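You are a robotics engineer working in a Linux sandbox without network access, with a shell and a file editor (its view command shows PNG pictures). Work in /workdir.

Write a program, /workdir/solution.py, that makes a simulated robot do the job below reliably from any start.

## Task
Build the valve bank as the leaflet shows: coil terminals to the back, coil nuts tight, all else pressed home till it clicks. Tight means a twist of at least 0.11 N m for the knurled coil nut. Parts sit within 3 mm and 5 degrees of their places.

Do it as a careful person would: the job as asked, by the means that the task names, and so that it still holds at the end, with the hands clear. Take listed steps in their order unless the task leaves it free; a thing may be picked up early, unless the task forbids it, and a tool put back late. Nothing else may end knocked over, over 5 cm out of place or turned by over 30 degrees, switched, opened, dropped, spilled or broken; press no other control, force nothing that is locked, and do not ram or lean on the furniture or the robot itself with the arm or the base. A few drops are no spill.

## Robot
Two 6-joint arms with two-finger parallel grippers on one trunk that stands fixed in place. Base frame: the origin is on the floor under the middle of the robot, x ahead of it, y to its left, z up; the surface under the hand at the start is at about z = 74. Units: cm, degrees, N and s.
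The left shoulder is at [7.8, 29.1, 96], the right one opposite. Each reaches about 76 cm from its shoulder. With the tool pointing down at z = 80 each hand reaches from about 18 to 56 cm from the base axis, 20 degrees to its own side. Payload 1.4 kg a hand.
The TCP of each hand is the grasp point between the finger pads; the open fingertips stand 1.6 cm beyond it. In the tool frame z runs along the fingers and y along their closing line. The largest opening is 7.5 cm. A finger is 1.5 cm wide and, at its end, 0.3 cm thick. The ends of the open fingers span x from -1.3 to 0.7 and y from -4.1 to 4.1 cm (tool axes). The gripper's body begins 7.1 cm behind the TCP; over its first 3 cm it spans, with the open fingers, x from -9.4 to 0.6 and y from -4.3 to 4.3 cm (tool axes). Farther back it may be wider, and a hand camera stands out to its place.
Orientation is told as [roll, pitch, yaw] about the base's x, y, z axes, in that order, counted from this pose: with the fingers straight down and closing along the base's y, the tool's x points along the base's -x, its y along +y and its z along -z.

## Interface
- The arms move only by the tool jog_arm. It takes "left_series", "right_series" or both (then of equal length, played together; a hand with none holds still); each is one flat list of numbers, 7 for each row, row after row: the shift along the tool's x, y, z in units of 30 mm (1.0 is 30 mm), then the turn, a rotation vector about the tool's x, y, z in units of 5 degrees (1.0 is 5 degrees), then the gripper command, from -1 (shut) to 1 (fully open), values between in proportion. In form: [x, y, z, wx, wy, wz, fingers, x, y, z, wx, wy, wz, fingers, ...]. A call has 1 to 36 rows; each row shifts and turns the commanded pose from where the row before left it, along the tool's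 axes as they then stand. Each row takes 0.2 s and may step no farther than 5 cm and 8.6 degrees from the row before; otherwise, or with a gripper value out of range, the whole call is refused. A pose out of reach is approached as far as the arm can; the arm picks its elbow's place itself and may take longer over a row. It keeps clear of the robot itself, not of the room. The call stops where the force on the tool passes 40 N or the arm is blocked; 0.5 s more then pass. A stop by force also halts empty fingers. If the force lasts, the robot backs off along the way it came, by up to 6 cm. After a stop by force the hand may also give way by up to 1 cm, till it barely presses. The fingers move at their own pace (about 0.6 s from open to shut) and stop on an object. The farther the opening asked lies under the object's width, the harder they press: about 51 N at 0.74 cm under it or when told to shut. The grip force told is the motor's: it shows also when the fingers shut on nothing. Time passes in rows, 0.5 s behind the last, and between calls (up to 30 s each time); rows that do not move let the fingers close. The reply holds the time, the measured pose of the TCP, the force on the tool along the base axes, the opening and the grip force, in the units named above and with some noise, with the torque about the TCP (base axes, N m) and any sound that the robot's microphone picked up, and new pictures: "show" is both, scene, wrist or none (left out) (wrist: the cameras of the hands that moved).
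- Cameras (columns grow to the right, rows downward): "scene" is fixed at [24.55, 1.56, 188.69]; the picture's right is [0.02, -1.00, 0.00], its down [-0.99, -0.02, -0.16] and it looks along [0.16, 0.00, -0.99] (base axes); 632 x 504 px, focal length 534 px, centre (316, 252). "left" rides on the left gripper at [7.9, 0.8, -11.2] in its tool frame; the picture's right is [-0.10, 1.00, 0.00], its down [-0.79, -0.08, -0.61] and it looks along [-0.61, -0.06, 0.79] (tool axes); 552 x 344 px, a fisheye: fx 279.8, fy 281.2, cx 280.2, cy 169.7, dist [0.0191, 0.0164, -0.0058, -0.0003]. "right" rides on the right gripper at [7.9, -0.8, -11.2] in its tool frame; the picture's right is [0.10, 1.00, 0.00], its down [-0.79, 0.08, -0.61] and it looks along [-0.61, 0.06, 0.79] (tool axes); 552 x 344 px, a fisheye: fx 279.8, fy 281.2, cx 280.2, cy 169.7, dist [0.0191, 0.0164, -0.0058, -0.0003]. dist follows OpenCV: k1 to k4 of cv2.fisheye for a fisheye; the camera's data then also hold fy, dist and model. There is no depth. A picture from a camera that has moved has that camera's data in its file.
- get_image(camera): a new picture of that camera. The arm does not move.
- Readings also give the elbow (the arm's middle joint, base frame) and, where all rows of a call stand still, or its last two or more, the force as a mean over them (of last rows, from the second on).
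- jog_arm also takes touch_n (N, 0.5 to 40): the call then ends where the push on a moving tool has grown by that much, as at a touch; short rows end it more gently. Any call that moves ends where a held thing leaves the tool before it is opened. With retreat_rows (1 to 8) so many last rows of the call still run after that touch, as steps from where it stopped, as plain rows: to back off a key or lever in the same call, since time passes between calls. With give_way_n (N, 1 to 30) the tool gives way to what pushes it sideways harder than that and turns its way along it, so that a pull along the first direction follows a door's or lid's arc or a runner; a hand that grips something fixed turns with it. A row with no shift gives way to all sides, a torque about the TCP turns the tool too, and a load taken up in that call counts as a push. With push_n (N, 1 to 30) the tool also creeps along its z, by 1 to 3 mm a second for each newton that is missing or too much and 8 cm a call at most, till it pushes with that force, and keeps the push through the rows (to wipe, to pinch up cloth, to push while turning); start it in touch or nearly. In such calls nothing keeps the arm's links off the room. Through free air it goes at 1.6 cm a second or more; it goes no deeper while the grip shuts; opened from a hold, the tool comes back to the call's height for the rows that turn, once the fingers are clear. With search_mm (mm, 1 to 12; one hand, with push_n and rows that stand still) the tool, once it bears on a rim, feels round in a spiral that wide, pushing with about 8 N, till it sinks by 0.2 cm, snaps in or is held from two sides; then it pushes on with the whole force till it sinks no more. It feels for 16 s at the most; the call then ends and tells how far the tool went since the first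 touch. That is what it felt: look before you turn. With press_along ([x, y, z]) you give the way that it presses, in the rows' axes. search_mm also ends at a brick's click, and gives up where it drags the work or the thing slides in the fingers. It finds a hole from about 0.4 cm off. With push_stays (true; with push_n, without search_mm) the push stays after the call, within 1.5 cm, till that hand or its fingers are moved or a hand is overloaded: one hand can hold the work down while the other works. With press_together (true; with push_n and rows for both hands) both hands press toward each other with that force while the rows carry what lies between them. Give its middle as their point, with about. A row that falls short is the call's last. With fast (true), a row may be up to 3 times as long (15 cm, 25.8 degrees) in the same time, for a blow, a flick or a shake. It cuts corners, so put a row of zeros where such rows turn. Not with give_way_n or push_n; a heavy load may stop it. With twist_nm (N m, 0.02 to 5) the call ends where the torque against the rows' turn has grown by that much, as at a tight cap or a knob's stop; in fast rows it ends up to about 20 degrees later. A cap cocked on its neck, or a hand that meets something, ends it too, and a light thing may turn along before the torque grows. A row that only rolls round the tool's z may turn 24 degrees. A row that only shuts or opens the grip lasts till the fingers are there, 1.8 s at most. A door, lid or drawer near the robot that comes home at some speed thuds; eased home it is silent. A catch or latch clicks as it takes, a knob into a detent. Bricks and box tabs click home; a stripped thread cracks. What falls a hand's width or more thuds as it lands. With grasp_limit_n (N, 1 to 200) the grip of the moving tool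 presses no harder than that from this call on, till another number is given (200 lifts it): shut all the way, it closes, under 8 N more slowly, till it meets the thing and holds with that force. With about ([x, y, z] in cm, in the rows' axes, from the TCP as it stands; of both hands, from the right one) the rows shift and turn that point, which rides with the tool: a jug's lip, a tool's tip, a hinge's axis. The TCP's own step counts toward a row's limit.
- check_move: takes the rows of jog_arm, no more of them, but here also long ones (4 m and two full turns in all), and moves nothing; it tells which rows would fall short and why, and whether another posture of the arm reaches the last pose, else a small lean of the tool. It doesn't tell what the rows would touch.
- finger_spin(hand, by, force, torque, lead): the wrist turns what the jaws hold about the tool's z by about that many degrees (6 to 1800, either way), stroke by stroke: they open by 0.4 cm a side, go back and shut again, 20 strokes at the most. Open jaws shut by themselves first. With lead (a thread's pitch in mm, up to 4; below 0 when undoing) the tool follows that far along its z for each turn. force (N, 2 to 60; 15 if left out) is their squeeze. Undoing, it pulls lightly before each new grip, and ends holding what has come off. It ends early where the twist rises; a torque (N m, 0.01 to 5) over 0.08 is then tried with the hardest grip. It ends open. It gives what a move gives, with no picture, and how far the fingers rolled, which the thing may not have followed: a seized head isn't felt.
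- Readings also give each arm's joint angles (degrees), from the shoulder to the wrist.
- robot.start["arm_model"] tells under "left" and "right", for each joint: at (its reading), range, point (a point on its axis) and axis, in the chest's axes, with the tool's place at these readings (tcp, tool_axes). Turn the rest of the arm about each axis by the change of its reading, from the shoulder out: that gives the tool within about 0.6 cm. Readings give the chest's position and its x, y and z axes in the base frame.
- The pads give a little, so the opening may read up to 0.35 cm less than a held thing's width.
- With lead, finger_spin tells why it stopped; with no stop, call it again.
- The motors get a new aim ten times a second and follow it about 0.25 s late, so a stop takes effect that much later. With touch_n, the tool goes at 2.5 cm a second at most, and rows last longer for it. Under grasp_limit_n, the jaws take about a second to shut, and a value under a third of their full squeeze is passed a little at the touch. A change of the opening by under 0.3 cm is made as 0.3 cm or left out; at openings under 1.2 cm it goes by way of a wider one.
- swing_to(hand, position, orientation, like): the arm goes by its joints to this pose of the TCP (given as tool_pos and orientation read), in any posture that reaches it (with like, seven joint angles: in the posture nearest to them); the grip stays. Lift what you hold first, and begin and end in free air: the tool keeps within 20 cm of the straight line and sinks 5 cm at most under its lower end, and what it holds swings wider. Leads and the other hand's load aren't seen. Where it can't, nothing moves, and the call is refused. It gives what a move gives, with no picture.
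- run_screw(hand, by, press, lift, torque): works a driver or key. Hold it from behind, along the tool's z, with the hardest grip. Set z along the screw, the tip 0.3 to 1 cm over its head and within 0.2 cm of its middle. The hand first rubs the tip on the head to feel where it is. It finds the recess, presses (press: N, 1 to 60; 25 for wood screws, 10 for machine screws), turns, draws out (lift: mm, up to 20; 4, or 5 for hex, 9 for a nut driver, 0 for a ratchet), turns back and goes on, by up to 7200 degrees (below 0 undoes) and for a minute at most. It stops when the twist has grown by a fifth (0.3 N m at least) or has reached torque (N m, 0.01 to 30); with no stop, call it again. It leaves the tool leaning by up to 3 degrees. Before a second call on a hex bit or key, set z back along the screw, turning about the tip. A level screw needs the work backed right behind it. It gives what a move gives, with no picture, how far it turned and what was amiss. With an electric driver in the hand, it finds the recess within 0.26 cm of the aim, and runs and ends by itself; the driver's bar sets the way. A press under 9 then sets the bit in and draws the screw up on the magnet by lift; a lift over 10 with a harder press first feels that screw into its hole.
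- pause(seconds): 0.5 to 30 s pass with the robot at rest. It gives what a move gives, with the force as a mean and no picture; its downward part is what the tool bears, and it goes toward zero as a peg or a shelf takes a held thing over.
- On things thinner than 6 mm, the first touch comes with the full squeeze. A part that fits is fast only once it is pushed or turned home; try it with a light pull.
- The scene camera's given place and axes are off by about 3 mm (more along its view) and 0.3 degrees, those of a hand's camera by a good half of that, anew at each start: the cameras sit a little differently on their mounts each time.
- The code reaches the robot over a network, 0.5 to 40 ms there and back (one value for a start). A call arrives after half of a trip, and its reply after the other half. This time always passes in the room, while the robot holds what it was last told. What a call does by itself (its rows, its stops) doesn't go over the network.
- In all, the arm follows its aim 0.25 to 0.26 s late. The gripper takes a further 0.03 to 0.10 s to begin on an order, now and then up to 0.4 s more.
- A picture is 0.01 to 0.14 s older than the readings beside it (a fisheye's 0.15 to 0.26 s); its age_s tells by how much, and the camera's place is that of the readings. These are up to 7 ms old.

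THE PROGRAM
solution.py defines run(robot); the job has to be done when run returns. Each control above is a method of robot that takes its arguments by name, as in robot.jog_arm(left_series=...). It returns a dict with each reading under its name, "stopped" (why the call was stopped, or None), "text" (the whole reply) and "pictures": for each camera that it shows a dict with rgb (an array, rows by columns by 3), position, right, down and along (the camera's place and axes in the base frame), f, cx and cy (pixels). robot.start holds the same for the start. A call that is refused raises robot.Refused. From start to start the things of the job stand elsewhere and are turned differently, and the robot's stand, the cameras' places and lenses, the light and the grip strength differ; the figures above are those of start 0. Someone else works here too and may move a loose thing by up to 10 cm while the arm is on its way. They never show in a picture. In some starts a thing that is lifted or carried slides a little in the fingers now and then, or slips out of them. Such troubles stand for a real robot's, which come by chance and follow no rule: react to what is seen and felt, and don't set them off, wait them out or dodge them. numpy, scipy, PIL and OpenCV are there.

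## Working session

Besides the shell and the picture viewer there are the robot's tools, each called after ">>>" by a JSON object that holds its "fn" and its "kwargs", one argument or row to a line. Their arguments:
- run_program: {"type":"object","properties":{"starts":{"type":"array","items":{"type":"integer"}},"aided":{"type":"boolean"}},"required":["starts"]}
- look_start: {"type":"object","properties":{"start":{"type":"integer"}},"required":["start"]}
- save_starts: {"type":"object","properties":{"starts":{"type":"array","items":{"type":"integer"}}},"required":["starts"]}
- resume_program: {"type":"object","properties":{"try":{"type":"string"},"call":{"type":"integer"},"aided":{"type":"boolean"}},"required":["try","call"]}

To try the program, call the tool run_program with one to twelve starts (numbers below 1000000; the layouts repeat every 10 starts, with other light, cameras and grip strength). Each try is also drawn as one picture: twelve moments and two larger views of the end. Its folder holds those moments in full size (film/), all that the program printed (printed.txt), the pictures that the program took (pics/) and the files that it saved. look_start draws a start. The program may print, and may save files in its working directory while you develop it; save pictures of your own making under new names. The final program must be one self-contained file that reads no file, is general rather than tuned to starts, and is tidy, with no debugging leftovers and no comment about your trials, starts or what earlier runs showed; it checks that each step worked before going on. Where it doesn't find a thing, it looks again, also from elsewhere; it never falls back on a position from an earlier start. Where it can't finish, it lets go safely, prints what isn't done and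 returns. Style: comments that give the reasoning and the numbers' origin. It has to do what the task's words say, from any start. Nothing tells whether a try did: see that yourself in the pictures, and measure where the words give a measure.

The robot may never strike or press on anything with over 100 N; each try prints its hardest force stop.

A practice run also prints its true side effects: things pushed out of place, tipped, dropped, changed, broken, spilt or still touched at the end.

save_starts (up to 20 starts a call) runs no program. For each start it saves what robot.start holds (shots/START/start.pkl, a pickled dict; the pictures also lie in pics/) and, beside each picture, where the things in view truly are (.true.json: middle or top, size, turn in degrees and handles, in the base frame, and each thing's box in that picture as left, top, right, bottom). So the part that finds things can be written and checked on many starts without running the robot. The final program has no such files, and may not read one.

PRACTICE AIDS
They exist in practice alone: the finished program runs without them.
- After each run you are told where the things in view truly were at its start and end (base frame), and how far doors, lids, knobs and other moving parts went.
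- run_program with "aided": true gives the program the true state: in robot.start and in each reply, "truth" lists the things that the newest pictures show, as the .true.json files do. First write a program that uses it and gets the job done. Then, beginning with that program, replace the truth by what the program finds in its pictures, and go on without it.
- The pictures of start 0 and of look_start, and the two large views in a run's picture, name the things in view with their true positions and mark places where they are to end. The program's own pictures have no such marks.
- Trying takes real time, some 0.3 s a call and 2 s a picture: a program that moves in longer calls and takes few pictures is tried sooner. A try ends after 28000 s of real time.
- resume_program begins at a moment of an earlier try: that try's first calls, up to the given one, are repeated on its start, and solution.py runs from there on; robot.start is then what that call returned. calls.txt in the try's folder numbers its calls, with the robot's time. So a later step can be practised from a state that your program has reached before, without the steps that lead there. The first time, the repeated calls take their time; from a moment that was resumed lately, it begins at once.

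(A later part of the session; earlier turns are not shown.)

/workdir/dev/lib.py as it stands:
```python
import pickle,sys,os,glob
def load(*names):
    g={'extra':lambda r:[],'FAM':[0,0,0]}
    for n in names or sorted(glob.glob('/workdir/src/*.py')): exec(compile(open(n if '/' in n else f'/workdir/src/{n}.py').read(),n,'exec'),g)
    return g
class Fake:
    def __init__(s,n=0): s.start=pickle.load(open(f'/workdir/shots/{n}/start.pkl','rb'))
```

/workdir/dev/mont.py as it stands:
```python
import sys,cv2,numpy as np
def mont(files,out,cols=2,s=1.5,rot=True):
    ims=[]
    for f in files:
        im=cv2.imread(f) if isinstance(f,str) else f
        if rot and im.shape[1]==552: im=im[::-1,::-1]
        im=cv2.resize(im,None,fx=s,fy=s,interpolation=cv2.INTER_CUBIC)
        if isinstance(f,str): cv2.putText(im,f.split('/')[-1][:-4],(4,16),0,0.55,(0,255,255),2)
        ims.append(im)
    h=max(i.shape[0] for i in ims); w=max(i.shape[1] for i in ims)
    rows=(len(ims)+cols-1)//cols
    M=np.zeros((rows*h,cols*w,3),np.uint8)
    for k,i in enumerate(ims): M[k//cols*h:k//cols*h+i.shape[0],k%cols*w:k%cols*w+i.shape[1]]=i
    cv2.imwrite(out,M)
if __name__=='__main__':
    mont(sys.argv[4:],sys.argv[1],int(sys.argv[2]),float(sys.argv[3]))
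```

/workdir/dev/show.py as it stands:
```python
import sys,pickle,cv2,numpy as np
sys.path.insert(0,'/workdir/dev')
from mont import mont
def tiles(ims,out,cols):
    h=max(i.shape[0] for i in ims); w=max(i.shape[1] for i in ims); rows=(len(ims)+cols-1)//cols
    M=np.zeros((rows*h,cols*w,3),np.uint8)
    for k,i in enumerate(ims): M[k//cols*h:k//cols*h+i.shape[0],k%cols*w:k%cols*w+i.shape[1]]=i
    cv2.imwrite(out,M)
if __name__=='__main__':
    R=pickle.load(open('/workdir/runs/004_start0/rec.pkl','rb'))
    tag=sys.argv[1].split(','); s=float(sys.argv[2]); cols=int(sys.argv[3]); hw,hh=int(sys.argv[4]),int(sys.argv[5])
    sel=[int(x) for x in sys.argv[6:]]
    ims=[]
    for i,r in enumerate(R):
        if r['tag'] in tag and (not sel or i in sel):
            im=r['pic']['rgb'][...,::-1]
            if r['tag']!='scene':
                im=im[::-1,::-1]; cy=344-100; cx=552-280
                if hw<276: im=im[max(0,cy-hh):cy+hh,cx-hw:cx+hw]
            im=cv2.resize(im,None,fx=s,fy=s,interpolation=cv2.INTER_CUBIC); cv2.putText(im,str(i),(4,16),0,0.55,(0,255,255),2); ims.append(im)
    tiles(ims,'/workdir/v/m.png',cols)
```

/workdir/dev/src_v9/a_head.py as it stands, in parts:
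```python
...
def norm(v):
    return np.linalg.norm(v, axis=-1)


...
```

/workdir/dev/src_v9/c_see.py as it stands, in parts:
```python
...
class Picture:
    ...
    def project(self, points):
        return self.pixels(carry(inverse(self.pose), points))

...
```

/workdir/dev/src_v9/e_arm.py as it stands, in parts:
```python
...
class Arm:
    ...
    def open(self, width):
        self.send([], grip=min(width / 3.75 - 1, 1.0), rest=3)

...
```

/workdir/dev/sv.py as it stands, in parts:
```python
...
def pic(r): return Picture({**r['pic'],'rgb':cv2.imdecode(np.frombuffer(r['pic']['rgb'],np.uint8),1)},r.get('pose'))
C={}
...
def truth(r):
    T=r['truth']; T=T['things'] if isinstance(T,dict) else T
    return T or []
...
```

```bash
cd /workdir; stat -c '%y %n' runs/037_start78/log.txt runs/037_start60/log.txt; sed -n 1516,1584p runs/037_start68/log.txt | grep -v "pulse\|poise\|lower" | cut -c1-200; echo; grep -n "nut\|== drag\|SNAG\|dragged\|    drag " runs/037_start78/log.txt | grep -v "stroke\|seen nut\|    look \|fitted\|later\|clear 0" | cut -c1-200 | head -120
```

```text
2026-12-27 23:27:19.265119342 +0000 runs/037_start78/log.txt
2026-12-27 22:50:31.817026236 +0000 runs/037_start60/log.txt
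   pick nut R [ 63.41 -50.76  74.61] lean 40.0 yaw -15.0 w 2.05 $ 1.82 5.02 True False
    look 166 pick nut 2246.3
      rest 0 23.94 3.85 0.36 99
      rest 2 18.24 2.98 0.64 108
      find nut [ 0.   -0.46 -0.  ] 2
      obs 1 1.2 reach 20 share 0.64 133 [ 0.01 -0.34  0.01 -0.03 -0.01 -0.01]
   pick nut R [ 63.42 -51.04  74.61] lean 40.0 yaw -19.94 w 2.05 $ 1.89 68.76 False False
    look 167 pick nut 2251.6
      obs 1 1.2 reach 21 share 0.66 152 [ 0.06  0.11 -0.01 -0.    0.    0.  ]
      touch True 0.05 -0.15
    grasp nut width 1.96 2.05 53.1 [ 0.09  0.05  0.12 -1.24  0.57 -0.89]
    look 168 pick nut 2261.9
      held 0 0.0 0.64 149 [ 0.08 -0.03  0.03 -0.04  0.02  0.  ]
      collar 0.64 0.49
    look 169 put 2271.4
      held 0 0.0 0.73 147 [ 0.01  0.03  0.01 -0.87  0.19 -0.01]
   pick nut L [ 35.93 -13.76  74.61] lean 50.0 yaw 6.34 w 2.05 $ 2.48 39.53 False False
    look 170 pick nut 2297.6
      obs 1 20.7 reach 7 share 0.76 481 [-0.08 -0.03  0.37 -0.32 -0.29 -0.  ]
      rest 0 17.76 2.15 0.46 101
      rest 2 13.65 1.71 0.55 119
      find nut [0.   0.15 0.  ] 2
      obs 1 1.2 reach 19 share 0.57 146 [-0.07  0.1  -0.01 -0.01 -0.04 -0.01]
   pick nut L [ 35.87 -13.67  74.61] lean 50.0 yaw -0.8 w 2.05 $ 2.48 39.53 False False
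    look 171 pick nut 2301.7
      obs 1 1.2 reach 21 share 0.27 150 [ 0.93 -0.08  0.51 -0.02 -0.03 -0.01]
SNAG nut on the yellow valve Snag('the part is not where it was') ['<lambda>', 'place', 'fetch', 'grasp']
    look 172 survey
   found gauge [ 57.57 -33.15  76.09] clear 0
   found silencer [ 38.46 -56.19  74.88] clear 0
   found silencer [ 37.29 -23.19  74.88] clear 0
   found nipple [ 32.65 -56.27  74.87] clear 0
   found stopper [ 62.72 -55.51  74.63] clear 0
   found stopper [ 54.21 -63.2   74.63] clear 0
   found nut [ 38.81 -64.03  74.61] clear 0
   found nut [ 36.1  -13.63  74.61] clear 0
   later gauge [ 57.58 -33.2   76.09] 0.11
   later stopper [ 62.75 -55.54  74.63] 3.93
   later stopper [ 54.19 -63.24  74.63] 3.5
   pick nut R [ 36.1  -13.63  74.61] lean 10.0 yaw -75.0 w 2.05 $ 0.0 2.24 True False
    look 173 pick nut 2328.1
      obs 1 20.7 reach 8 share 0.84 581 [-0.17 -0.02 -0.02 -0.05 -0.04  0.02]
      rest 0 25.45 5.69 0.58 78
      rest 2 17.91 4.09 0.67 92
      find nut [0. 0. 0.] 0
      obs 1 1.2 reach 17 share 0.51 100 [-0.09  0.19 -0.01  0.   -0.02 -0.02]
   pick nut R [ 36.01 -13.44  74.61] lean 10.0 yaw -80.42 w 2.05 $ 0.13 2.37 True False
    look 174 pick nut 2332.3
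      obs 1 1.2 reach 19 share 0.4 118 [-0.06  0.08 -0.01  0.   -0.   -0.  ]
      touch True 0.01 -0.08
    grasp nut width 1.95 2.05 52.8 [-0.07  0.16  0.08 -0.48 -0.25  0.38]
    look 175 pick nut 2339.6
      held 0 0.0 0.47 103 [ 0.03 -0.25  0.01 -0.04 -0.01  0.  ]
      collar 0.51 0.53

75:===== stock [('blue valve', [64.2, 21.4], 1), ('green valve', [45.7, 35.2], 1), ('yellow valve', [30.7, -6.5], 1), ('orange valve', [28.9, 29.8], 1), ('gauge', [58.5, -33.1], 0), ('plate', [69.1, 7
90:== drag plate [68.85  7.56 74.89] [-13.86  -8.     0.  ] lean 35.0 [-0.26 -0.79  0.55 -0.97  0.21 -0.15 -0.   -0.57 -0.82]
108:    drag [-13.86  -8.     0.  ] 6.0 [-0.05 -0.13 -0.06  0.68 -0.03  0.7 ] [-3.1, 1.1, 2.6]
109:    dragged [-12.11  -6.81   0.17   1.36  -2.67   4.08] [5.6, -1.1, 3.0] 
138:== early nut [ 70.97 -55.74  74.61]
142:      find nut [-0.15  0.15 -0.  ] 0
144:   confirm nut [ 70.93 -55.69  74.61] True
145:== hard nut [ 70.93 -55.69  74.61] 22.89 inf [-8.66  5.    0.  ]
146:== drag nut [ 70.93 -55.69  74.61] [-8.66  5.    0.  ] lean 50.0 [-0.   -0.64  0.77 -1.    0.    0.   -0.   -0.77 -0.64]
152:    drag [-8.66  5.    0.  ] 6.0 [-0.07  0.31 -0.05  0.03  0.36  0.05] [-4.2, 2.0, 2.7]
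153:    dragged [-9.35  4.68 -1.08  0.61  1.45 -1.  ] [3.5, -3.5, 0.9] 
182:== early nut [ 70.99 -56.21  74.61]
186:      find nut [ 0.  0. -0.] 0
188:   confirm nut [ 70.99 -56.2   74.61] True
189:== hard nut [ 70.99 -56.2   74.61] 24.16 inf [-7.07  7.07  0.  ]
190:== drag nut [ 70.99 -56.2   74.61] [-7.07  7.07  0.  ] lean 50.0 [ 0.5   0.56  0.66  0.87 -0.32 -0.38 -0.    0.77 -0.64]
196:    drag [-7.07  7.07  0.  ] 6.0 [-0.08  0.21 -0.11  0.    0.05  0.47] [-5.1, 3.2, 2.6]
197:    dragged [-7.89  6.06 -1.14 -0.47  0.9  -1.98] [5.1, -3.4, 0.6] 
217:   found nut [ 69.84 -56.25  75.  ] clear 1
226:== early nut [ 69.77 -56.2   75.  ]
230:      find nut [-0.15  0.   -0.  ] 1
235:      find nut [ 0.15  0.15 -0.  ] 1
240:   confirm nut [ 69.77 -56.2   75.  ] False
241:SNAG blue valve Snag('the part is not where it was') ['<lambda>', 'place', 'bring_forward', 'make_way']
261:   found nut [28.87 31.04 75.  ] faint 1
411:SNAG green valve Snag('a finger has landed on something') ['<lambda>', 'place', 'fetch', 'grasp']
430:   found nut [28.88 31.09 75.  ] kept 1
779:SNAG plate Snag('the part has swung in the fingers') ['<lambda>', 'place', 'fetch', 'set_down']
1344:SNAG plate Snag('the part does not find its seat') ['attempt', '<lambda>', 'place', 'insert']
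1365:   found nut [36.53  2.11 74.61] kept 0
1432:SNAG plate Snag('the looks at the part do not agree') ['<lambda>', 'place', 'fetch', 'approach']
1448:   found nut [36.53  2.11 74.61] kept 0
1515:SNAG plate Snag('the looks at the part do not agree') ['<lambda>', 'place', 'fetch', 'approach']
1531:   found nut [36.53  2.11 74.61] kept 0
1747:SNAG plate Snag('the part does not find its seat') ['attempt', '<lambda>', 'place', 'insert']
1768:   found nut [36.53  2.11 74.61] kept 0
2351:===== nut on the blue valve 2863.7 2928.2 2255
2355:   pick nut R [ 39.08 -17.69  74.61] lean 20.0 yaw -30.0 w 2.05 $ 0.11 2.46 True False
2361:      find nut [ 0.   -0.15  0.  ] 0
2363:   pick nut R [ 38.98 -17.75  74.61] lean 20.0 yaw -33.26 w 2.05 $ 0.11 2.46 True False
2372:    grasp nut width 1.99 2.05 53.1 [ 0.04  0.12  0.16 -0.17 -0.61  0.15]
2415:    pressed nut on the blue valve True False [  0.31  -0.06   0.45  -0.07  -0.67 109.4 ]
2420:    off nut on the blue valve [ 0.03 -0.    0.52 -0.5   0.07  0.  ] [([50.9, -7.4, 84.2], 73.0, 1)]
2567:    off nut on the blue valve [0.02 0.01 0.04 0.23 0.33 0.01] [([50.9, -7.4, 83.6], -139.0, 0)]
2568:===== nut on the green valve 2863.7 3286.2 2443
2572:   pick nut R [ 40.14 -28.04  74.61] lean 20.0 yaw -45.0 w 2.05 $ 0.11 2.42 True False
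2578:      find nut [0. 0. 0.] 0
2580:   pick nut R [ 40.11 -27.95  74.61] lean 20.0 yaw -42.04 w 2.05 $ 0.11 2.42 True False
2589:    grasp nut width 1.99 2.05 52.5 [ 0.11  0.06  0.22  0.09 -0.47 -0.41]
2612:    pressed nut on the green valve True False [ 0.11  0.03  0.48  1.28 -1.33 96.05]
2617:    off nut on the green valve [ 0.01 -0.02  0.59 -0.32  0.14  0.  ] [([50.9, -12.3, 84.2], -137.0, 1)]
2758:    off nut on the green valve [-0.01 -0.02 -0.04  1.11  0.2   0.  ] [([50.9, -12.3, 83.6], 11.0, 1)]
2759:===== nut on the yellow valve 2863.7 3616.2 2620
2763:   pick nut R [36.53  2.11 74.61] lean 10.0 yaw -0.0 w 2.05 $ 0.0 2.25 True False
2773:   confirm nut [36.53  2.11 74.61] False
2774:SNAG nut on the yellow valve Snag('the part is not where it was') ['<lambda>', 'place', 'fetch', 'approach']
2786:   pick nut R [ 39.73 -64.02  74.61] lean 10.0 yaw -45.0 w 2.05 $ 0.0 2.23 True False
2791:      find nut [ 0.15 -0.15 -0.  ] 0
2793:   pick nut R [ 39.74 -64.06  74.61] lean 10.0 yaw -45.25 w 2.05 $ 0.0 2.23 True False
2802:    grasp nut width 1.95 2.05 53.1 [-0.06  0.07 -0.09  0.09 -0.13 -0.21]
2837:    pressed nut on the yellow valve True False [  0.01   0.02   0.39   2.51   1.42 127.88]
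2842:    off nut on the yellow valve [ 0.05  0.03  0.51 -0.76  0.39 -0.  ] [([50.9, -16.9, 84.2], 130.0, 0)]
2950:    off nut on the yellow valve [ 0.02 -0.01 -0.04  0.96  0.79  0.01] [([50.9, -17.0, 83.6], -86.0, 0)]
2951:===== nut on the orange valve 3668.6 3960.9 2802
2966:      find nut [-0.15  0.    0.  ] 1
2971:      find nut [-0.15 -0.15  0.  ] 1
2976:   confirm nut [ 69.51 -56.24  75.  ] False
3091:   confirm nut [ 47.71 -48.06  74.61] False
3196:   confirm nut [44.47 -9.83 78.21] False
3230:SNAG nut on the orange valve Snag('it is nowhere to be seen') ['<lambda>', 'place', 'make_sure', 'hunt']
3238:   found nut [ 69.84 -56.25  75.  ] clear 1
3244:      find nut [-0.31  0.31 -0.  ] 1
3249:      find nut [-0.31 -0.15 -0.  ] 1
3254:      find nut [-0.15  0.31 -0.  ] 1
3257:   confirm nut [ 69.77 -56.2   75.  ] False
3258:SNAG nut on the orange valve Snag('the part is not where it was') ['attempt', '<lambda>', 'place', 'make_way']
3278:      find nut [ 0.   -0.31  0.  ] 1
3285:      find nut [0. 0. 0.] 1
3288:   confirm nut [ 69.51 -55.94  75.  ] False
3513:SNAG nut on the orange valve Snag('it is nowhere to be seen') ['<lambda>', 'place', 'make_sure', 'hunt']
3521:   found nut [ 69.84 -56.25  75.  ] clear 1
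3528:      find nut [-0.31  0.15 -0.  ] 1
3535:      find nut [-0.31  0.46 -0.  ] 1
3538:   confirm nut [ 69.77 -56.21  75.  ] False
3539:SNAG nut on the orange valve Snag('the part is not where it was') ['attempt', '<lambda>', 'place', 'make_way']
3560:      find nut [0.15 0.   0.  ] 1
3567:      find nut [0.15 0.15 0.  ] 1
3570:   confirm nut [ 69.37 -56.09  75.  ] False
3689:   confirm nut [ 47.86 -48.02  74.61] False
3750:      find nut [-0.46 -0.15  0.  ] 0
3761:   confirm nut [ 48.07 -54.25  74.61] False
3815:SNAG nut on the orange valve Snag('it is nowhere to be seen') ['<lambda>', 'place', 'make_sure', 'hunt']
3823:   found nut [ 69.84 -56.25  75.  ] clear 1
3830:      find nut [-0.31  0.15 -0.  ] 1
3835:      find nut [-0.31 -0.15 -0.  ] 1
3838:   confirm nut [ 69.67 -56.22  75.  ] True
3839:== hard nut [ 69.67 -56.22  75.  ] 13.51 inf [-7.07  7.07  0.  ]
3840:== drag nut [ 69.67 -56.22  75.  ] [-7.07  7.07  0.  ] lean 52.5 [ 0.71  0.43  0.56  0.71 -0.43 -0.56 -0.    0.79 -0.61]
3846:    drag [-7.07  7.07  0.  ] 1.5 [-0.1  -0.13 -0.19  0.22 -0.1  -0.09] [-6.1, 2.7, 3.6]
3847:    dragged [-6.95  6.44 -0.01  0.11 -1.04 -0.44] [5.4, -1.9, -1.0] 
3855:   found nut [ 63.4  -49.95  75.  ] clear 1
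3860:   pick nut R [ 63.35 -50.03  75.  ] lean 40.0 yaw -29.95 w 2.05 $ 1.0 33.79 False False
3863:      find nut [-0.31  0.15 -0.  ] 1
3868:      find nut [-0.46 -0.15 -0.  ] 1
3873:      find nut [-0.31 -0.31 -0.  ] 1
3876:   confirm nut [ 63.25 -50.14  75.  ] True
3877:   pick nut R [ 63.25 -50.14  75.  ] lean 40.0 yaw -30.41 w 2.05 $ 1.0 33.79 False False
3880:      find nut [-0.15  0.31 -0.  ] 1
3885:      find nut [-0.31  0.    0.  ] 1
3890:      find nut [-0.15  0.    0.  ] 1
3895:   confirm nut [ 63.25 -50.14  75.  ] False
3896:SNAG nut on the orange valve Snag('the part is not where it was') ['<lambda>', 'place', 'fetch', 'approach']
3918:      find nut [ 0.   -0.15  0.  ] 1
3922:   confirm nut [ 63.09 -50.1   75.  ] False
4137:SNAG nut on the orange valve Snag('it is nowhere to be seen') ['<lambda>', 'place', 'make_sure', 'hunt']
4145:   found nut [ 63.4  -49.95  75.  ] clear 1
4150:   pick nut R [ 63.35 -50.02  75.  ] lean 40.0 yaw -29.96 w 2.05 $ 1.0 33.79 False False
4153:      find nut [-0.15  0.31 -0.  ] 1
4159:      find nut [-0.46 -0.15 -0.  ] 1
4164:      find nut [-0.31 -0.31 -0.  ] 1
```

View /workdir/runs/037_start78/film.png

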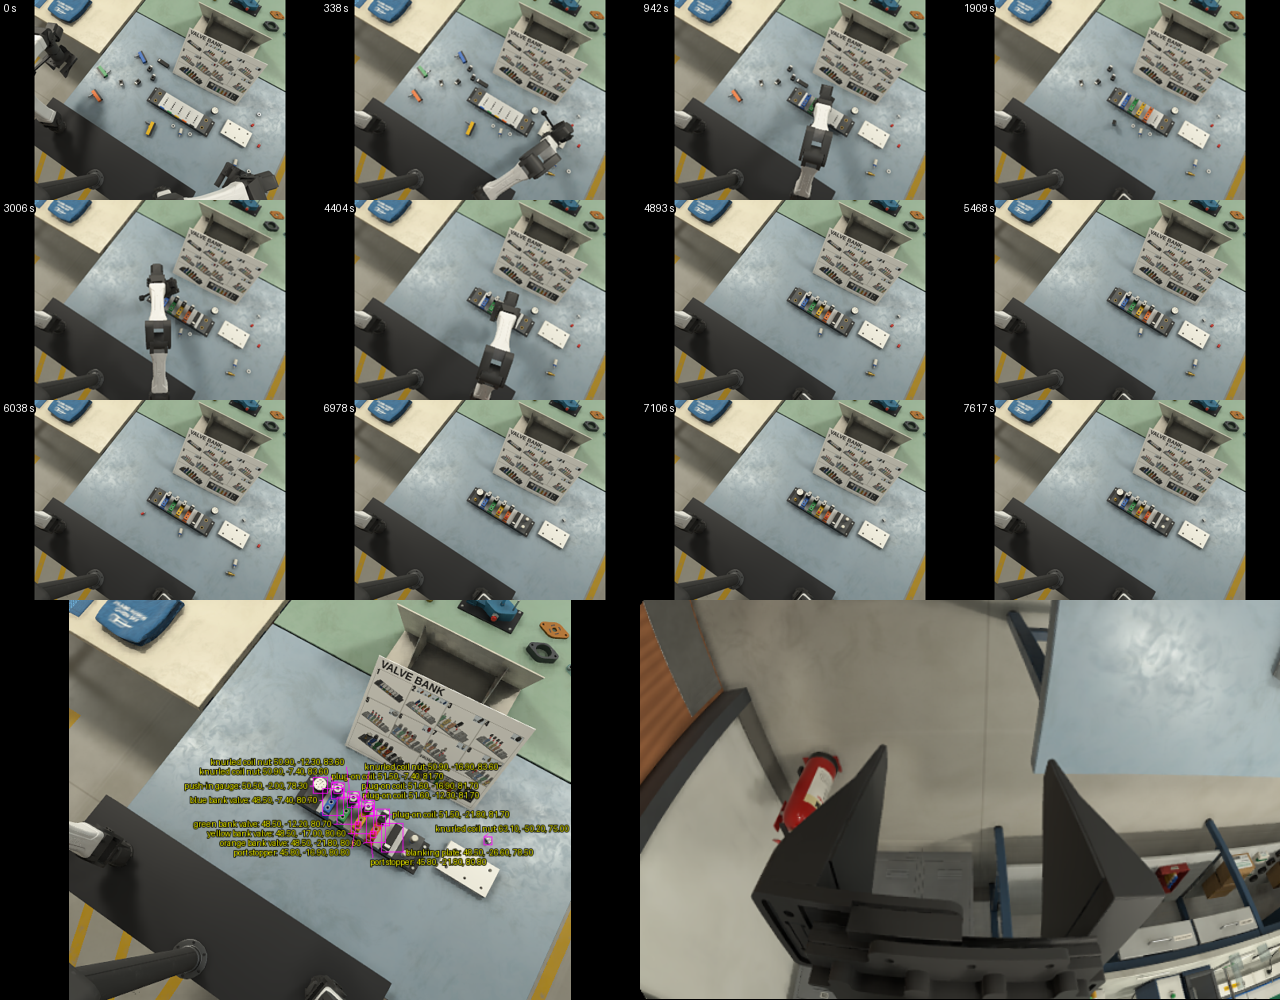

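```bash
cd /workdir; sed -n '226,240p;3853,3896p' runs/037_start78/log.txt | cut -c1-160; cat dev/zoom.py; cat dev/sv.py
```

```text
== early nut [ 69.77 -56.2   75.  ]
    look 19 confirm nut 372.1
      rest 1 5.08 0.95 0.35 56
      rest 0 3.81 0.62 0.31 49
      find nut [-0.15  0.   -0.  ] 1
      obs 1 1.2 reach 13 share 0.33 73 [-0.34  0.03 -0.13  0.03  0.14  0.66]
      obs 1 1.2 reach 13 share 0.32 65 [-0.36  0.35 -0.17  0.1   0.18 -0.32]
    look 20 confirm nut 377.7
      rest 1 3.7 0.75 0.31 37
      find nut [ 0.15  0.15 -0.  ] 1
      obs 1 1.2 reach 12 share 0.27 45 [-0.13  0.48 -0.03  0.09  0.08 -1.21]
      obs 1 1.2 reach 12 share 0.43 57 [ 0.06  0.03  0.03  0.01 -0.03  0.78]
    look 21 confirm nut 385.8
      rest 1 2.1 0.41 0.16 38
   confirm nut [ 69.77 -56.2   75.  ] False
   found stopper [ 63.52 -55.38  74.63] clear 0
   found stopper [ 55.42 -63.36  74.63] clear 0
   found nut [ 63.4  -49.95  75.  ] clear 1
   later gauge [ 58.48 -33.09  76.09] 0.11
   later stopper [ 63.54 -55.37  74.63] 3.85
   later stopper [ 55.42 -63.35  74.63] 3.5
   later nut [ 63.35 -50.03  75.  ] 2.2
   pick nut R [ 63.35 -50.03  75.  ] lean 40.0 yaw -29.95 w 2.05 $ 1.0 33.79 False False
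    look 433 pick nut 5420.6
      rest 1 3.33 0.73 0.27 73
      find nut [-0.31  0.15 -0.  ] 1
      obs 1 1.2 reach 20 share 0.21 93 [ 0.09  0.25 -0.    0.02 -0.    0.75]
      obs 1 1.2 reach 20 share 0.29 123 [-0.65  0.32 -0.21  0.03  0.06 -2.2 ]
    look 434 confirm nut 5425.7
      rest 1 5.39 1.26 0.32 56
      find nut [-0.46 -0.15 -0.  ] 1
      obs 1 1.2 reach 13 share 0.32 69 [-0.31 -0.26 -0.04 -0.02  0.05  1.06]
      obs 1 1.2 reach 13 share 0.23 73 [-0.29 -0.1  -0.05 -0.    0.05  0.52]
    look 435 confirm nut 5431.3
      rest 1 5.84 1.23 0.4 59
      find nut [-0.31 -0.31 -0.  ] 1
      obs 1 1.2 reach 13 share 0.37 71 [-0.13 -0.18 -0.04 -0.03  0.03  1.94]
      obs 1 1.2 reach 13 share 0.47 71 [-0.12 -0.14 -0.04 -0.02  0.03 -0.46]
   confirm nut [ 63.25 -50.14  75.  ] True
   pick nut R [ 63.25 -50.14  75.  ] lean 40.0 yaw -30.41 w 2.05 $ 1.0 33.79 False False
    look 436 pick nut 5437.7
      rest 1 3.63 0.79 0.24 81
      find nut [-0.15  0.31 -0.  ] 1
      obs 1 1.2 reach 20 share 0.27 105 [ 0.06  0.47 -0.04  0.03  0.    1.9 ]
      obs 1 1.2 reach 20 share 0.28 124 [-0.6   0.48 -0.2   0.03  0.05 -2.2 ]
    look 437 confirm nut 5442.9
      rest 1 4.98 1.06 0.32 58
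      find nut [-0.31  0.    0.  ] 1
      obs 1 1.2 reach 13 share 0.25 73 [-0.14 -0.14 -0.02 -0.01  0.02 -0.52]
      obs 1 1.2 reach 13 share 0.19 75 [-0.28  0.06 -0.06  0.02  0.06 -0.52]
    look 438 confirm nut 5448.5
      rest 1 6.12 1.29 0.39 57
      find nut [-0.15  0.    0.  ] 1
      obs 1 1.2 reach 13 share 0.38 72 [-0.1   0.   -0.02 -0.    0.02  1.53]
      obs 1 1.2 reach 13 share 0.42 71 [-0.14 -0.01 -0.03 -0.01  0.02  0.29]
    look 439 confirm nut 5456.5
      rest 1 2.17 0.53 0.12 44
   confirm nut [ 63.25 -50.14  75.  ] False
SNAG nut on the orange valve Snag('the part is not where it was') ['<lambda>', 'place', 'fetch', 'approach']
# zoom.py scale cols RUN:idx[:cx:cy] ... ; crop 110x110 px round the fingertips
import sys,pickle,cv2,numpy as np,glob
sys.path.insert(0,'/workdir/dev')
from show import tiles
s=float(sys.argv[1]); cols=int(sys.argv[2]); ims=[]; C={}; plain='plain' in sys.argv
for x in sys.argv[3:]:
    if x=='plain': continue
    run,i,*c=x.split(':'); cx,cy,h=(list(map(int,c))+[282,140,65][len(c):])
    if run not in C: C[run]=pickle.load(open(glob.glob('/workdir/runs/'+run+'*')[0]+'/rec.pkl','rb'))
    r=C[run][int(i)]; rgb=cv2.imdecode(np.frombuffer(r['pic']['rgb'],np.uint8),1)
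    im=cv2.resize(np.ascontiguousarray(rgb[...,::-1]),None,fx=s,fy=s,interpolation=cv2.INTER_CUBIC)
    im=(255*(im/255.)**0.7).astype(np.uint8)
    for f in [] if plain else r['fits']:
        for p,g in zip(f['pixels'],f['matched']):
            u,v=np.rint((p+.5)*s-.5).astype(int); im[v-1:v+1,u-1:u+1]=(0,255,0) if g>0.3 else (255,0,255)
    im=np.ascontiguousarray(im[int((cy-h)*s):int((cy+h)*s),int((cx-h)*s):int((cx+h)*s)][::-1,::-1])
    cv2.putText(im,f"{x} {r['tag']}",(4,14),0,0.45,(0,255,255),1); ims.append(im)
tiles(ims,'/workdir/v/m.png',cols)
# offline surveys: sv.py RUN_startN:idx ...
from lib import *
import re,time
G=load(); OUT=[]; G['log']=lambda *a:OUT.append(a); globals().update(G)
np.set_printoptions(precision=1,suppress=True,linewidth=200)
def pic(r): return Picture({**r['pic'],'rgb':cv2.imdecode(np.frombuffer(r['pic']['rgb'],np.uint8),1)},r.get('pose'))
C={}
def state(run,idx):
    d=glob.glob('/workdir/runs/'+run+'*')[0]
    if d not in C: R=pickle.load(open(d+'/rec.pkl','rb')); C[d]=R,Bench(pic(R[0]))
    R,B=C[d]; steps=leaflet_steps(); B.built=[]; B.loose=[]; B.mirages=[]
    for s in steps: s.locate(B.manifold.pose)
    for l in open(d+'/log.txt'):
        if l.startswith(f'    look {idx} '): break
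        m=re.match(r'    pressed (.*) True (True|False)',l)
        if m:
            s=next(s for s in steps if s.name==m[1])
            if not s.thing: s.thing=Thing(s.kind,s.seat); B.built.append(s.thing)
    return R,B,steps
def truth(r):
    T=r['truth']; T=T['things'] if isinstance(T,dict) else T
    return T or []
if __name__=='__main__':
  for a in sys.argv[1:]:
    run,idx=a.split(':'); R,B,steps=state(run,int(idx)); OUT.clear(); t0=time.time()
    B.survey(pic(R[int(idx)]),[s.kind for s in steps if not s.thing])
    print(a,round(time.time()-t0,1),' | '.join(f"{o[1][:6]} {o[2]} {o[3]} r{o[4]}" for o in OUT if 'found' in o[0] and (os.environ.get('A') or o[1]=='nut')))
```

```bash
cd /workdir/dev; cat > n6.py <<'E'
# n6.py RUN:idx ... : crops round the true nut nearest to the logged spot, with the true outline drawn
from sv import *
from show import tiles
ims=[]
for a in sys.argv[1:]:
    run,idx,*p=a.split(':'); d=glob.glob('/workdir/runs/'+run+'*')[0]
    if d not in C: C[d]=pickle.load(open(d+'/rec.pkl','rb'))
    r=C[d][int(idx)]; P=pic(r)
    N=[x for x in truth(r) if 'nut' in x['name'] and x['centre'][2]<76]
    x=min(N,key=lambda x:norm(np.array(x['centre'])-r['tool'][:3,3])); print(a,x['centre'],x['yaw'],x['tilt'])
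    F=r['fits']; c=np.mean(F[-1]['pixels'],axis=0) if F and len(F[-1]['pixels'])<200 else P.project(np.array(x['centre']))
    h=26; s=6
    im=cv2.getRectSubPix(P.rgb[...,::-1].copy(),(2*h+1,2*h+1),(float(round(c[0])),float(round(c[1])))); im=cv2.resize(im,None,fx=s,fy=s,interpolation=cv2.INTER_CUBIC)
    im2=im.copy()
    if F:
        for q,g in zip(F[-1]['pixels'],F[-1]['matched']):
            u,v=np.rint((q-np.round(c)+h+.5)*s-.5).astype(int)
            if 0<u<im.shape[1] and 0<v<im.shape[0]: im2[v-1:v+1,u-1:u+1]=(0,255,0) if g>0.3 else (255,0,255)
    for i in (im,im2):
        i=np.ascontiguousarray(i[::-1,::-1]); cv2.putText(i,a[4:],(2,12),0,0.4,(0,255,255),1); ims.append(i)
tiles(ims,'/workdir/v/m.png',4)
E
python3 n6.py 037_start78:19 037_start78:20 037_start78:433 037_start78:434 037_start78:435 037_start78:436 037_start78:439 037_start78:21
```

```text
037_start78:19 [69.6, -56.3, 75.1] -122.0 90
037_start78:20 [69.6, -56.3, 75.1] -122.0 90
037_start78:433 [63.1, -50.2, 75.0] -123.0 90
037_start78:434 [63.1, -50.2, 75.0] -123.0 90
037_start78:435 [63.1, -50.2, 75.0] -123.0 90
037_start78:436 [63.1, -50.2, 75.0] -123.0 90
037_start78:439 [63.1, -50.2, 75.0] -123.0 90
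037_start78:21 [69.6, -56.3, 75.1] -122.0 90
```

View /workdir/v/m.png

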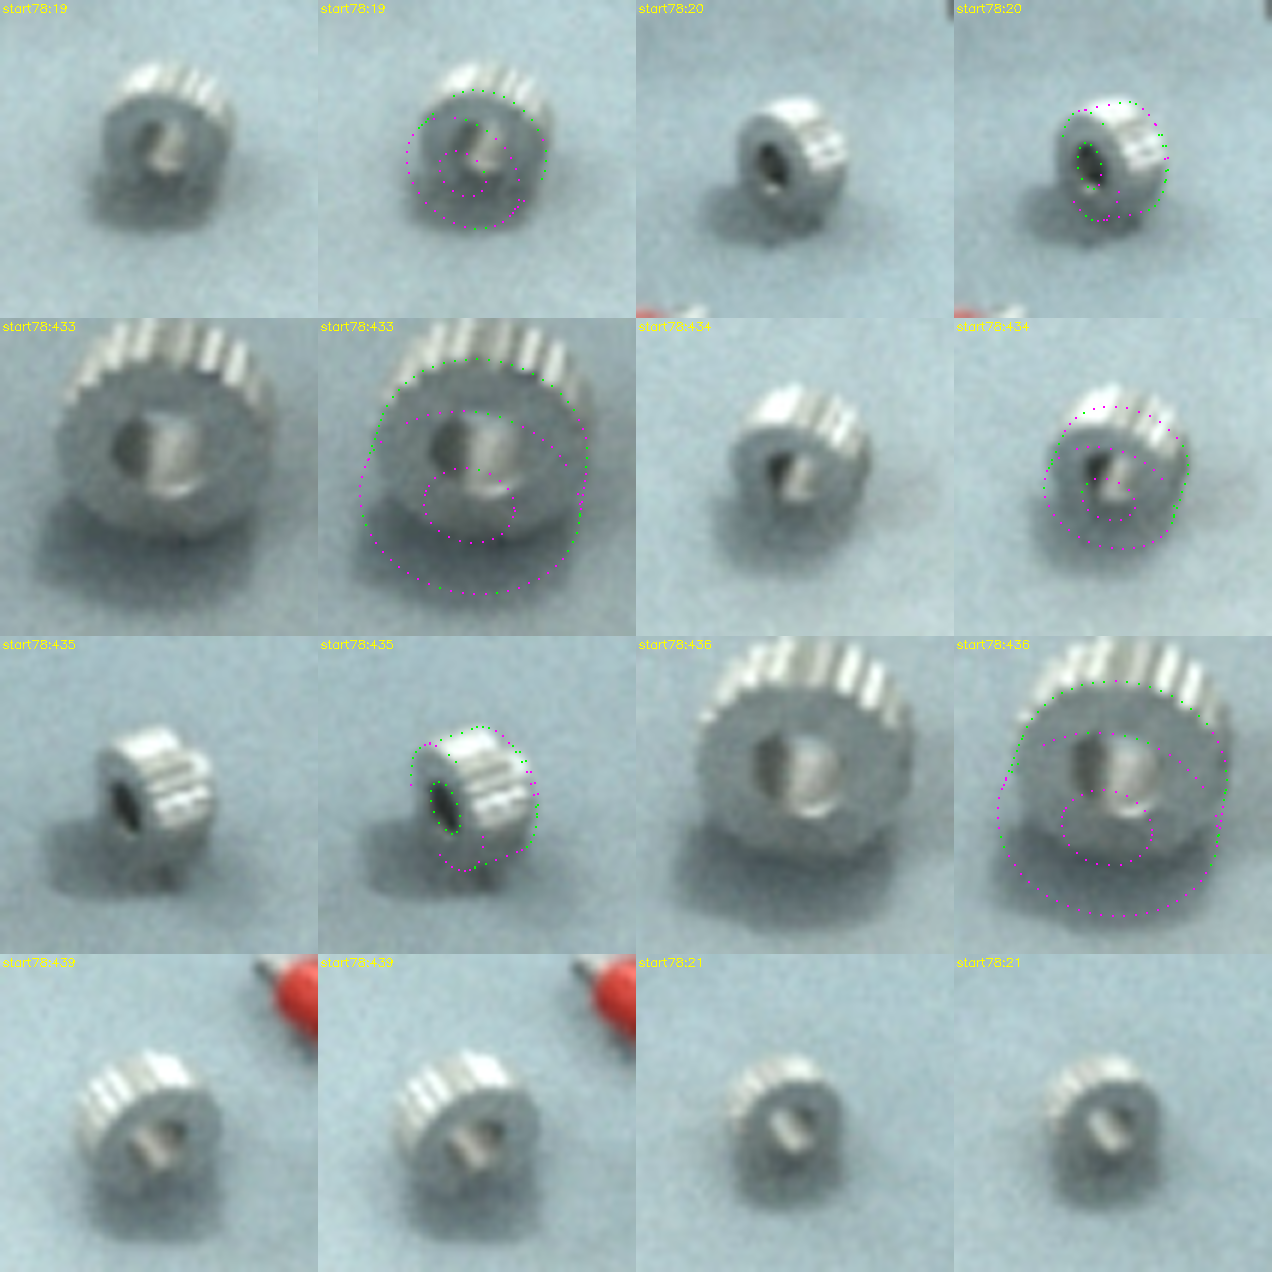

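```bash
cd /workdir/dev; cat lib.py; cat mem.py; ls -t *.py | head -20; grep -n "== hard\|== drag\|== blocker\|dragged" ../runs/03[67]_*/log.txt | cut -c8-190
```

```text
import pickle,sys,os,glob
def load(*names):
    g={'extra':lambda r:[],'FAM':[0,0,0]}
    for n in names or sorted(glob.glob('/workdir/src/*.py')): exec(compile(open(n if '/' in n else f'/workdir/src/{n}.py').read(),n,'exec'),g)
    return g
class Fake:
    def __init__(s,n=0): s.start=pickle.load(open(f'/workdir/shots/{n}/start.pkl','rb'))
import os,resource
from sv import *
import tracemalloc
G['say']=lambda *a,**k:None
print('base',rss())
tracemalloc.start()
def stage(name,f):
    tracemalloc.reset_peak(); t0=time.time(); out=f(); c,p=tracemalloc.get_traced_memory()
    print(f'{name:28} now {c>>20} peak {p>>20} rss {rss()} max {resource.getrusage(0).ru_maxrss>>10}  {time.time()-t0:.1f}s',flush=True); return out
n=int(sys.argv[1]); F=Fake(n); hands=[Hand(F,s) for s in ('left','right')]
P=Picture(F.start['pictures']['scene']); arms=[s for h in hands for s in h.silhouette()]
B=stage('bench',lambda:Bench(P,arms)); steps=leaflet_steps()
for s in steps: s.locate(B.manifold.pose)
stage('survey',lambda:B.survey(P,arms,[s.kind for s in steps]))
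for h in hands: h.bench=B
J=Job.__new__(Job); J.bench=B; J.hands=hands; J.steps=steps; J.cleared=[]
for kind in (VALVES[2],GAUGE,COIL_KIND,NUT_KIND,SILENCER):
    if not B.at_hand(kind): continue
    t=B.at_hand(kind)[0]; st=[s for s in steps if s.kind is kind][0]
    pl=stage('plan '+kind.name,lambda:Plan(B,hands,t,st))
    stage('stops',pl.add_stops)
    stage('skewed',lambda:pick_options(hands,B.things(t),t,True))
    if kind in (VALVES[2],NUT_KIND): stage('drag',lambda:J.best_drag(t,B.things(t)))
    del pl
stage('tap',lambda:hands[0].tap_pose(steps[0])); stage('stroke',lambda:hands[0].stroke_pose(steps[9]))
stage('route',lambda:hands[0].route(PARK,7.5,3))
n6.py
n5.py
mem.py
e41.py
s11.py
p5.py
p4.py
p3.py
p2.py
p1.py
ov.py
sc.py
m1.py
e40.py
h4.py
h3.py
h2.py
h1.py
k2.py
c1.py
/036_start51/log.txt:78:== hard plate [66.85 -2.98 74.89] 21.11 inf [-5.    8.66  0.  ]
/036_start51/log.txt:79:== drag plate [66.85 -2.98 74.89] [-5.    8.66  0.  ] lean 40.0 [-0.26  0.74  0.62  0.97  0.2   0.17 -0.    0.64 -0.77]
/036_start51/log.txt:88:    dragged [-3.54  6.95  0.06 -1.34 -1.89 -2.96] [2.5, -1.7, 2.4] 
/036_start51/log.txt:184:== hard nut [67.15 -9.51 74.61] 9.76 14.35 [-6.  0.  0.]
/036_start51/log.txt:185:== drag nut [67.15 -9.51 74.61] [-6.  0.  0.] lean 32.5 [-0.    0.84  0.54  1.    0.   -0.   -0.    0.54 -0.84]
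/036_start51/log.txt:194:    dragged [-5.09 -0.26  0.04  0.07 -1.11 -0.99] [7.7, 2.0, -0.2] 
/036_start52/log.txt:123:== hard stopper [ 58.97 -26.1   74.63] 40.0 inf None
/036_start52/log.txt:124:== blocker gauge [ 56.9  -27.33  75.51] 2.74
/036_start57/log.txt:161:== hard stopper [ 69.4  -58.07  74.63] 9.42 16.12 [-5.2  3.   0. ]
/036_start57/log.txt:162:== drag stopper [ 69.4  -58.07  74.63] [-5.2  3.   0. ] lean 47.5 [-0.5  -0.59  0.64 -0.87  0.34 -0.37  0.   -0.74 -0.68]
/036_start57/log.txt:175:    dragged [-4.6   2.7   0.34  0.2  -1.83  1.8 ] [6.6, -2.8, 0.8] 
/036_start58/log.txt:92:== hard plate [69.03  6.69 74.9 ] 23.47 inf [-13.86  -8.     0.  ]
/036_start58/log.txt:93:== blocker coil [61.83 11.55 75.27] 9.4
/036_start58/log.txt:136:== hard plate [69.    6.77 74.9 ] 9.32 inf [-13.86   8.     0.  ]
/036_start58/log.txt:137:== drag plate [69.    6.77 74.9 ] [-13.86   8.     0.  ] lean 42.5 [ 0.5   0.64  0.59  0.87 -0.37 -0.34 -0.    0.68 -0.74]
/036_start58/log.txt:146:    dragged [-13.32   7.44   0.23  -1.02  -0.52  -0.97] [4.9, -2.6, -0.7] 
/036_start58/log.txt:189:== hard nut [ 70.96 -56.51  74.61] 23.14 inf [-7.07  7.07  0.  ]
/036_start58/log.txt:190:== drag nut [ 70.96 -56.51  74.61] [-7.07  7.07  0.  ] lean 50.0 [-0.   -0.64  0.77 -1.    0.    0.   -0.   -0.77 -0.64]
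/036_start58/log.txt:199:    dragged [-7.79  5.95 -1.04 -0.2   1.57 -2.36] [4.9, -3.9, 0.0] 
/036_start59/log.txt:71:== hard plate [72.03 25.24 74.9 ] 6.68 inf [-15.45   4.14   0.  ]
/036_start59/log.txt:72:== drag plate [72.03 25.24 74.9 ] [-15.45   4.14   0.  ] lean 42.5 [ 0.26  0.71  0.65  0.97 -0.19 -0.17 -0.    0.68 -0.74]
/036_start59/log.txt:81:    dragged [-14.91   3.77   0.18  -0.19  -1.16  -0.51] [4.3, -1.6, -1.2] 
/037_start61/log.txt:82:== hard plate [67.09 -1.99 74.89] 19.52 inf [-2.59  9.66  0.  ]
/037_start61/log.txt:83:== drag plate [67.09 -1.99 74.89] [-2.59  9.66  0.  ] lean 42.5 [-0.26  0.71  0.65  0.97  0.19  0.17 -0.    0.68 -0.74]
/037_start61/log.txt:90:    dragged [-3.15  9.3  -0.84 -1.79  1.36  0.64] [-7.1, -3.8, 1.4] 
/037_start61/log.txt:123:== hard plate [68.06  0.12 74.89] 19.09 inf [-5.    8.66  0.  ]
/037_start61/log.txt:124:== drag plate [68.06  0.12 74.89] [-5.    8.66  0.  ] lean 40.0 [-0.26  0.74  0.62  0.97  0.2   0.17 -0.    0.64 -0.77]
/037_start61/log.txt:131:    dragged [-3.63  6.67  0.21 -1.78 -1.95 -3.  ] [-3.7, -6.0, 5.8] 
/037_start61/log.txt:352:== hard nut [67.4  -8.51 74.61] 9.55 10.15 [-5.2 -3.   0. ]
/037_start61/log.txt:353:== drag nut [67.4  -8.51 74.61] [-5.2 -3.   0. ] lean 32.5 [ 0.5  -0.73  0.47 -0.87 -0.42  0.27  0.   -0.54 -0.84]
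/037_start61/log.txt:360:    dragged [-4.68 -2.41  0.12  0.39 -1.63  0.44] [6.3, 2.8, -1.0] 
/037_start62/log.txt:139:== hard stopper [ 58.98 -26.    74.63] 40.0 inf None
/037_start62/log.txt:140:== blocker gauge [ 56.66 -27.34  75.51] 2.75
/037_start67/log.txt:161:== hard stopper [ 70.24 -57.75  74.63] 9.44 16.51 [-5.2  3.   0. ]
/037_start67/log.txt:162:== drag stopper [ 70.24 -57.75  74.63] [-5.2  3.   0. ] lean 47.5 [ 0.5   0.59  0.64  0.87 -0.34 -0.37 -0.    0.74 -0.68]
/037_start67/log.txt:169:    dragged [-4.9   2.8  -0.11  0.15 -0.9  -0.33] [5.4, -3.6, -1.5] 
/037_start67/log.txt:490:== hard orange valve [76.31 25.03 75.1 ] 10.15 20.0 [-15.45   4.14   0.  ]
/037_start67/log.txt:491:== drag orange valve [76.31 25.03 75.1 ] [-15.45   4.14   0.  ] lean 57.5 [-0.26 -0.52  0.81 -0.97  0.14 -0.22  0.   -0.84 -0.54]
/037_start67/log.txt:500:    dragged [-14.75   3.39   0.83   0.39  -1.94  -0.02] [3.9, -1.5, -1.0] 
/037_start68/log.txt:72:== hard plate [68.27  7.32 74.89] 23.58 inf [-13.86  -8.     0.  ]
/037_start68/log.txt:73:== blocker coil [61.1  12.   75.27] 9.61
/037_start68/log.txt:118:== hard plate [68.29  7.35 74.89] 9.52 inf [-13.86   8.     0.  ]
/037_start68/log.txt:119:== drag plate [68.29  7.35 74.89] [-13.86   8.     0.  ] lean 42.5 [ 0.5   0.64  0.59  0.87 -0.37 -0.34 -0.    0.68 -0.74]
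/037_start68/log.txt:128:    dragged [-13.55   7.55   0.07  -0.74  -0.56  -1.01] [3.1, -2.1, -0.6] 
/037_start68/log.txt:163:== hard nut [ 69.89 -55.83  74.61] 22.76 inf [-8.66  5.    0.  ]
/037_start68/log.txt:164:== drag nut [ 69.89 -55.83  74.61] [-8.66  5.    0.  ] lean 50.0 [-0.26 -0.62  0.74 -0.97  0.17 -0.2  -0.   -0.77 -0.64]
/037_start68/log.txt:173:    dragged [-9.22  4.53 -1.12  0.75  0.72 -0.47] [5.6, -2.4, 0.1] 
/037_start68/log.txt:209:== hard nut [ 68.62 -55.15  75.  ] 11.01 inf [-8.66  5.    0.  ]
/037_start68/log.txt:210:== drag nut [ 68.62 -55.15  75.  ] [-8.66  5.    0.  ] lean 47.5 [ 0.5   0.59  0.64  0.87 -0.34 -0.37 -0.    0.74 -0.68]
/037_start68/log.txt:219:    dragged [-9.29  5.04 -1.22  0.24  1.97  0.25] [3.6, -2.1, -2.4] 
/037_start68/log.txt:254:== hard nut [ 67.47 -54.46  74.61] 13.86 inf [-4.24  4.24  0.  ]
/037_start68/log.txt:255:== drag nut [ 67.47 -54.46  74.61] [-4.24  4.24  0.  ] lean 47.5 [ 0.71  0.48  0.52  0.71 -0.48 -0.52 -0.    0.74 -0.68]
/037_start68/log.txt:262:    dragged [-4.31  3.65 -0.05 -0.31 -0.09 -0.38] [5.8, -2.6, -1.2] 
/037_start69/log.txt:162:== hard plate [69.93 26.36 74.89] 6.67 inf [-15.45   4.14   0.  ]
/037_start69/log.txt:163:== drag plate [69.93 26.36 74.89] [-15.45   4.14   0.  ] lean 42.5 [ 0.26  0.71  0.65  0.97 -0.19 -0.17 -0.    0.68 -0.74]
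/037_start69/log.txt:170:    dragged [-14.49   4.01   0.54   0.34  -2.42  -0.39] [5.0, -1.0, 0.3] 
/037_start78/log.txt:89:== hard plate [68.85  7.56 74.89] 23.84 inf [-13.86  -8.     0.  ]
/037_start78/log.txt:90:== drag plate [68.85  7.56 74.89] [-13.86  -8.     0.  ] lean 35.0 [-0.26 -0.79  0.55 -0.97  0.21 -0.15 -0.   -0.57 -0.82]
/037_start78/log.txt:109:    dragged [-12.11  -6.81   0.17   1.36  -2.67   4.08] [5.6, -1.1, 3.0] 
/037_start78/log.txt:145:== hard nut [ 70.93 -55.69  74.61] 22.89 inf [-8.66  5.    0.  ]
/037_start78/log.txt:146:== drag nut [ 70.93 -55.69  74.61] [-8.66  5.    0.  ] lean 50.0 [-0.   -0.64  0.77 -1.    0.    0.   -0.   -0.77 -0.64]
/037_start78/log.txt:153:    dragged [-9.35  4.68 -1.08  0.61  1.45 -1.  ] [3.5, -3.5, 0.9] 
/037_start78/log.txt:189:== hard nut [ 70.99 -56.2   74.61] 24.16 inf [-7.07  7.07  0.  ]
/037_start78/log.txt:190:== drag nut [ 70.99 -56.2   74.61] [-7.07  7.07  0.  ] lean 50.0 [ 0.5   0.56  0.66  0.87 -0.32 -0.38 -0.    0.77 -0.64]
/037_start78/log.txt:197:    dragged [-7.89  6.06 -1.14 -0.47  0.9  -1.98] [5.1, -3.4, 0.6] 
/037_start78/log.txt:3839:== hard nut [ 69.67 -56.22  75.  ] 13.51 inf [-7.07  7.07  0.  ]
/037_start78/log.txt:3840:== drag nut [ 69.67 -56.22  75.  ] [-7.07  7.07  0.  ] lean 52.5 [ 0.71  0.43  0.56  0.71 -0.43 -0.56 -0.    0.79 -0.61]
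/037_start78/log.txt:3847:    dragged [-6.95  6.44 -0.01  0.11 -1.04 -0.44] [5.4, -1.9, -1.0] 
```

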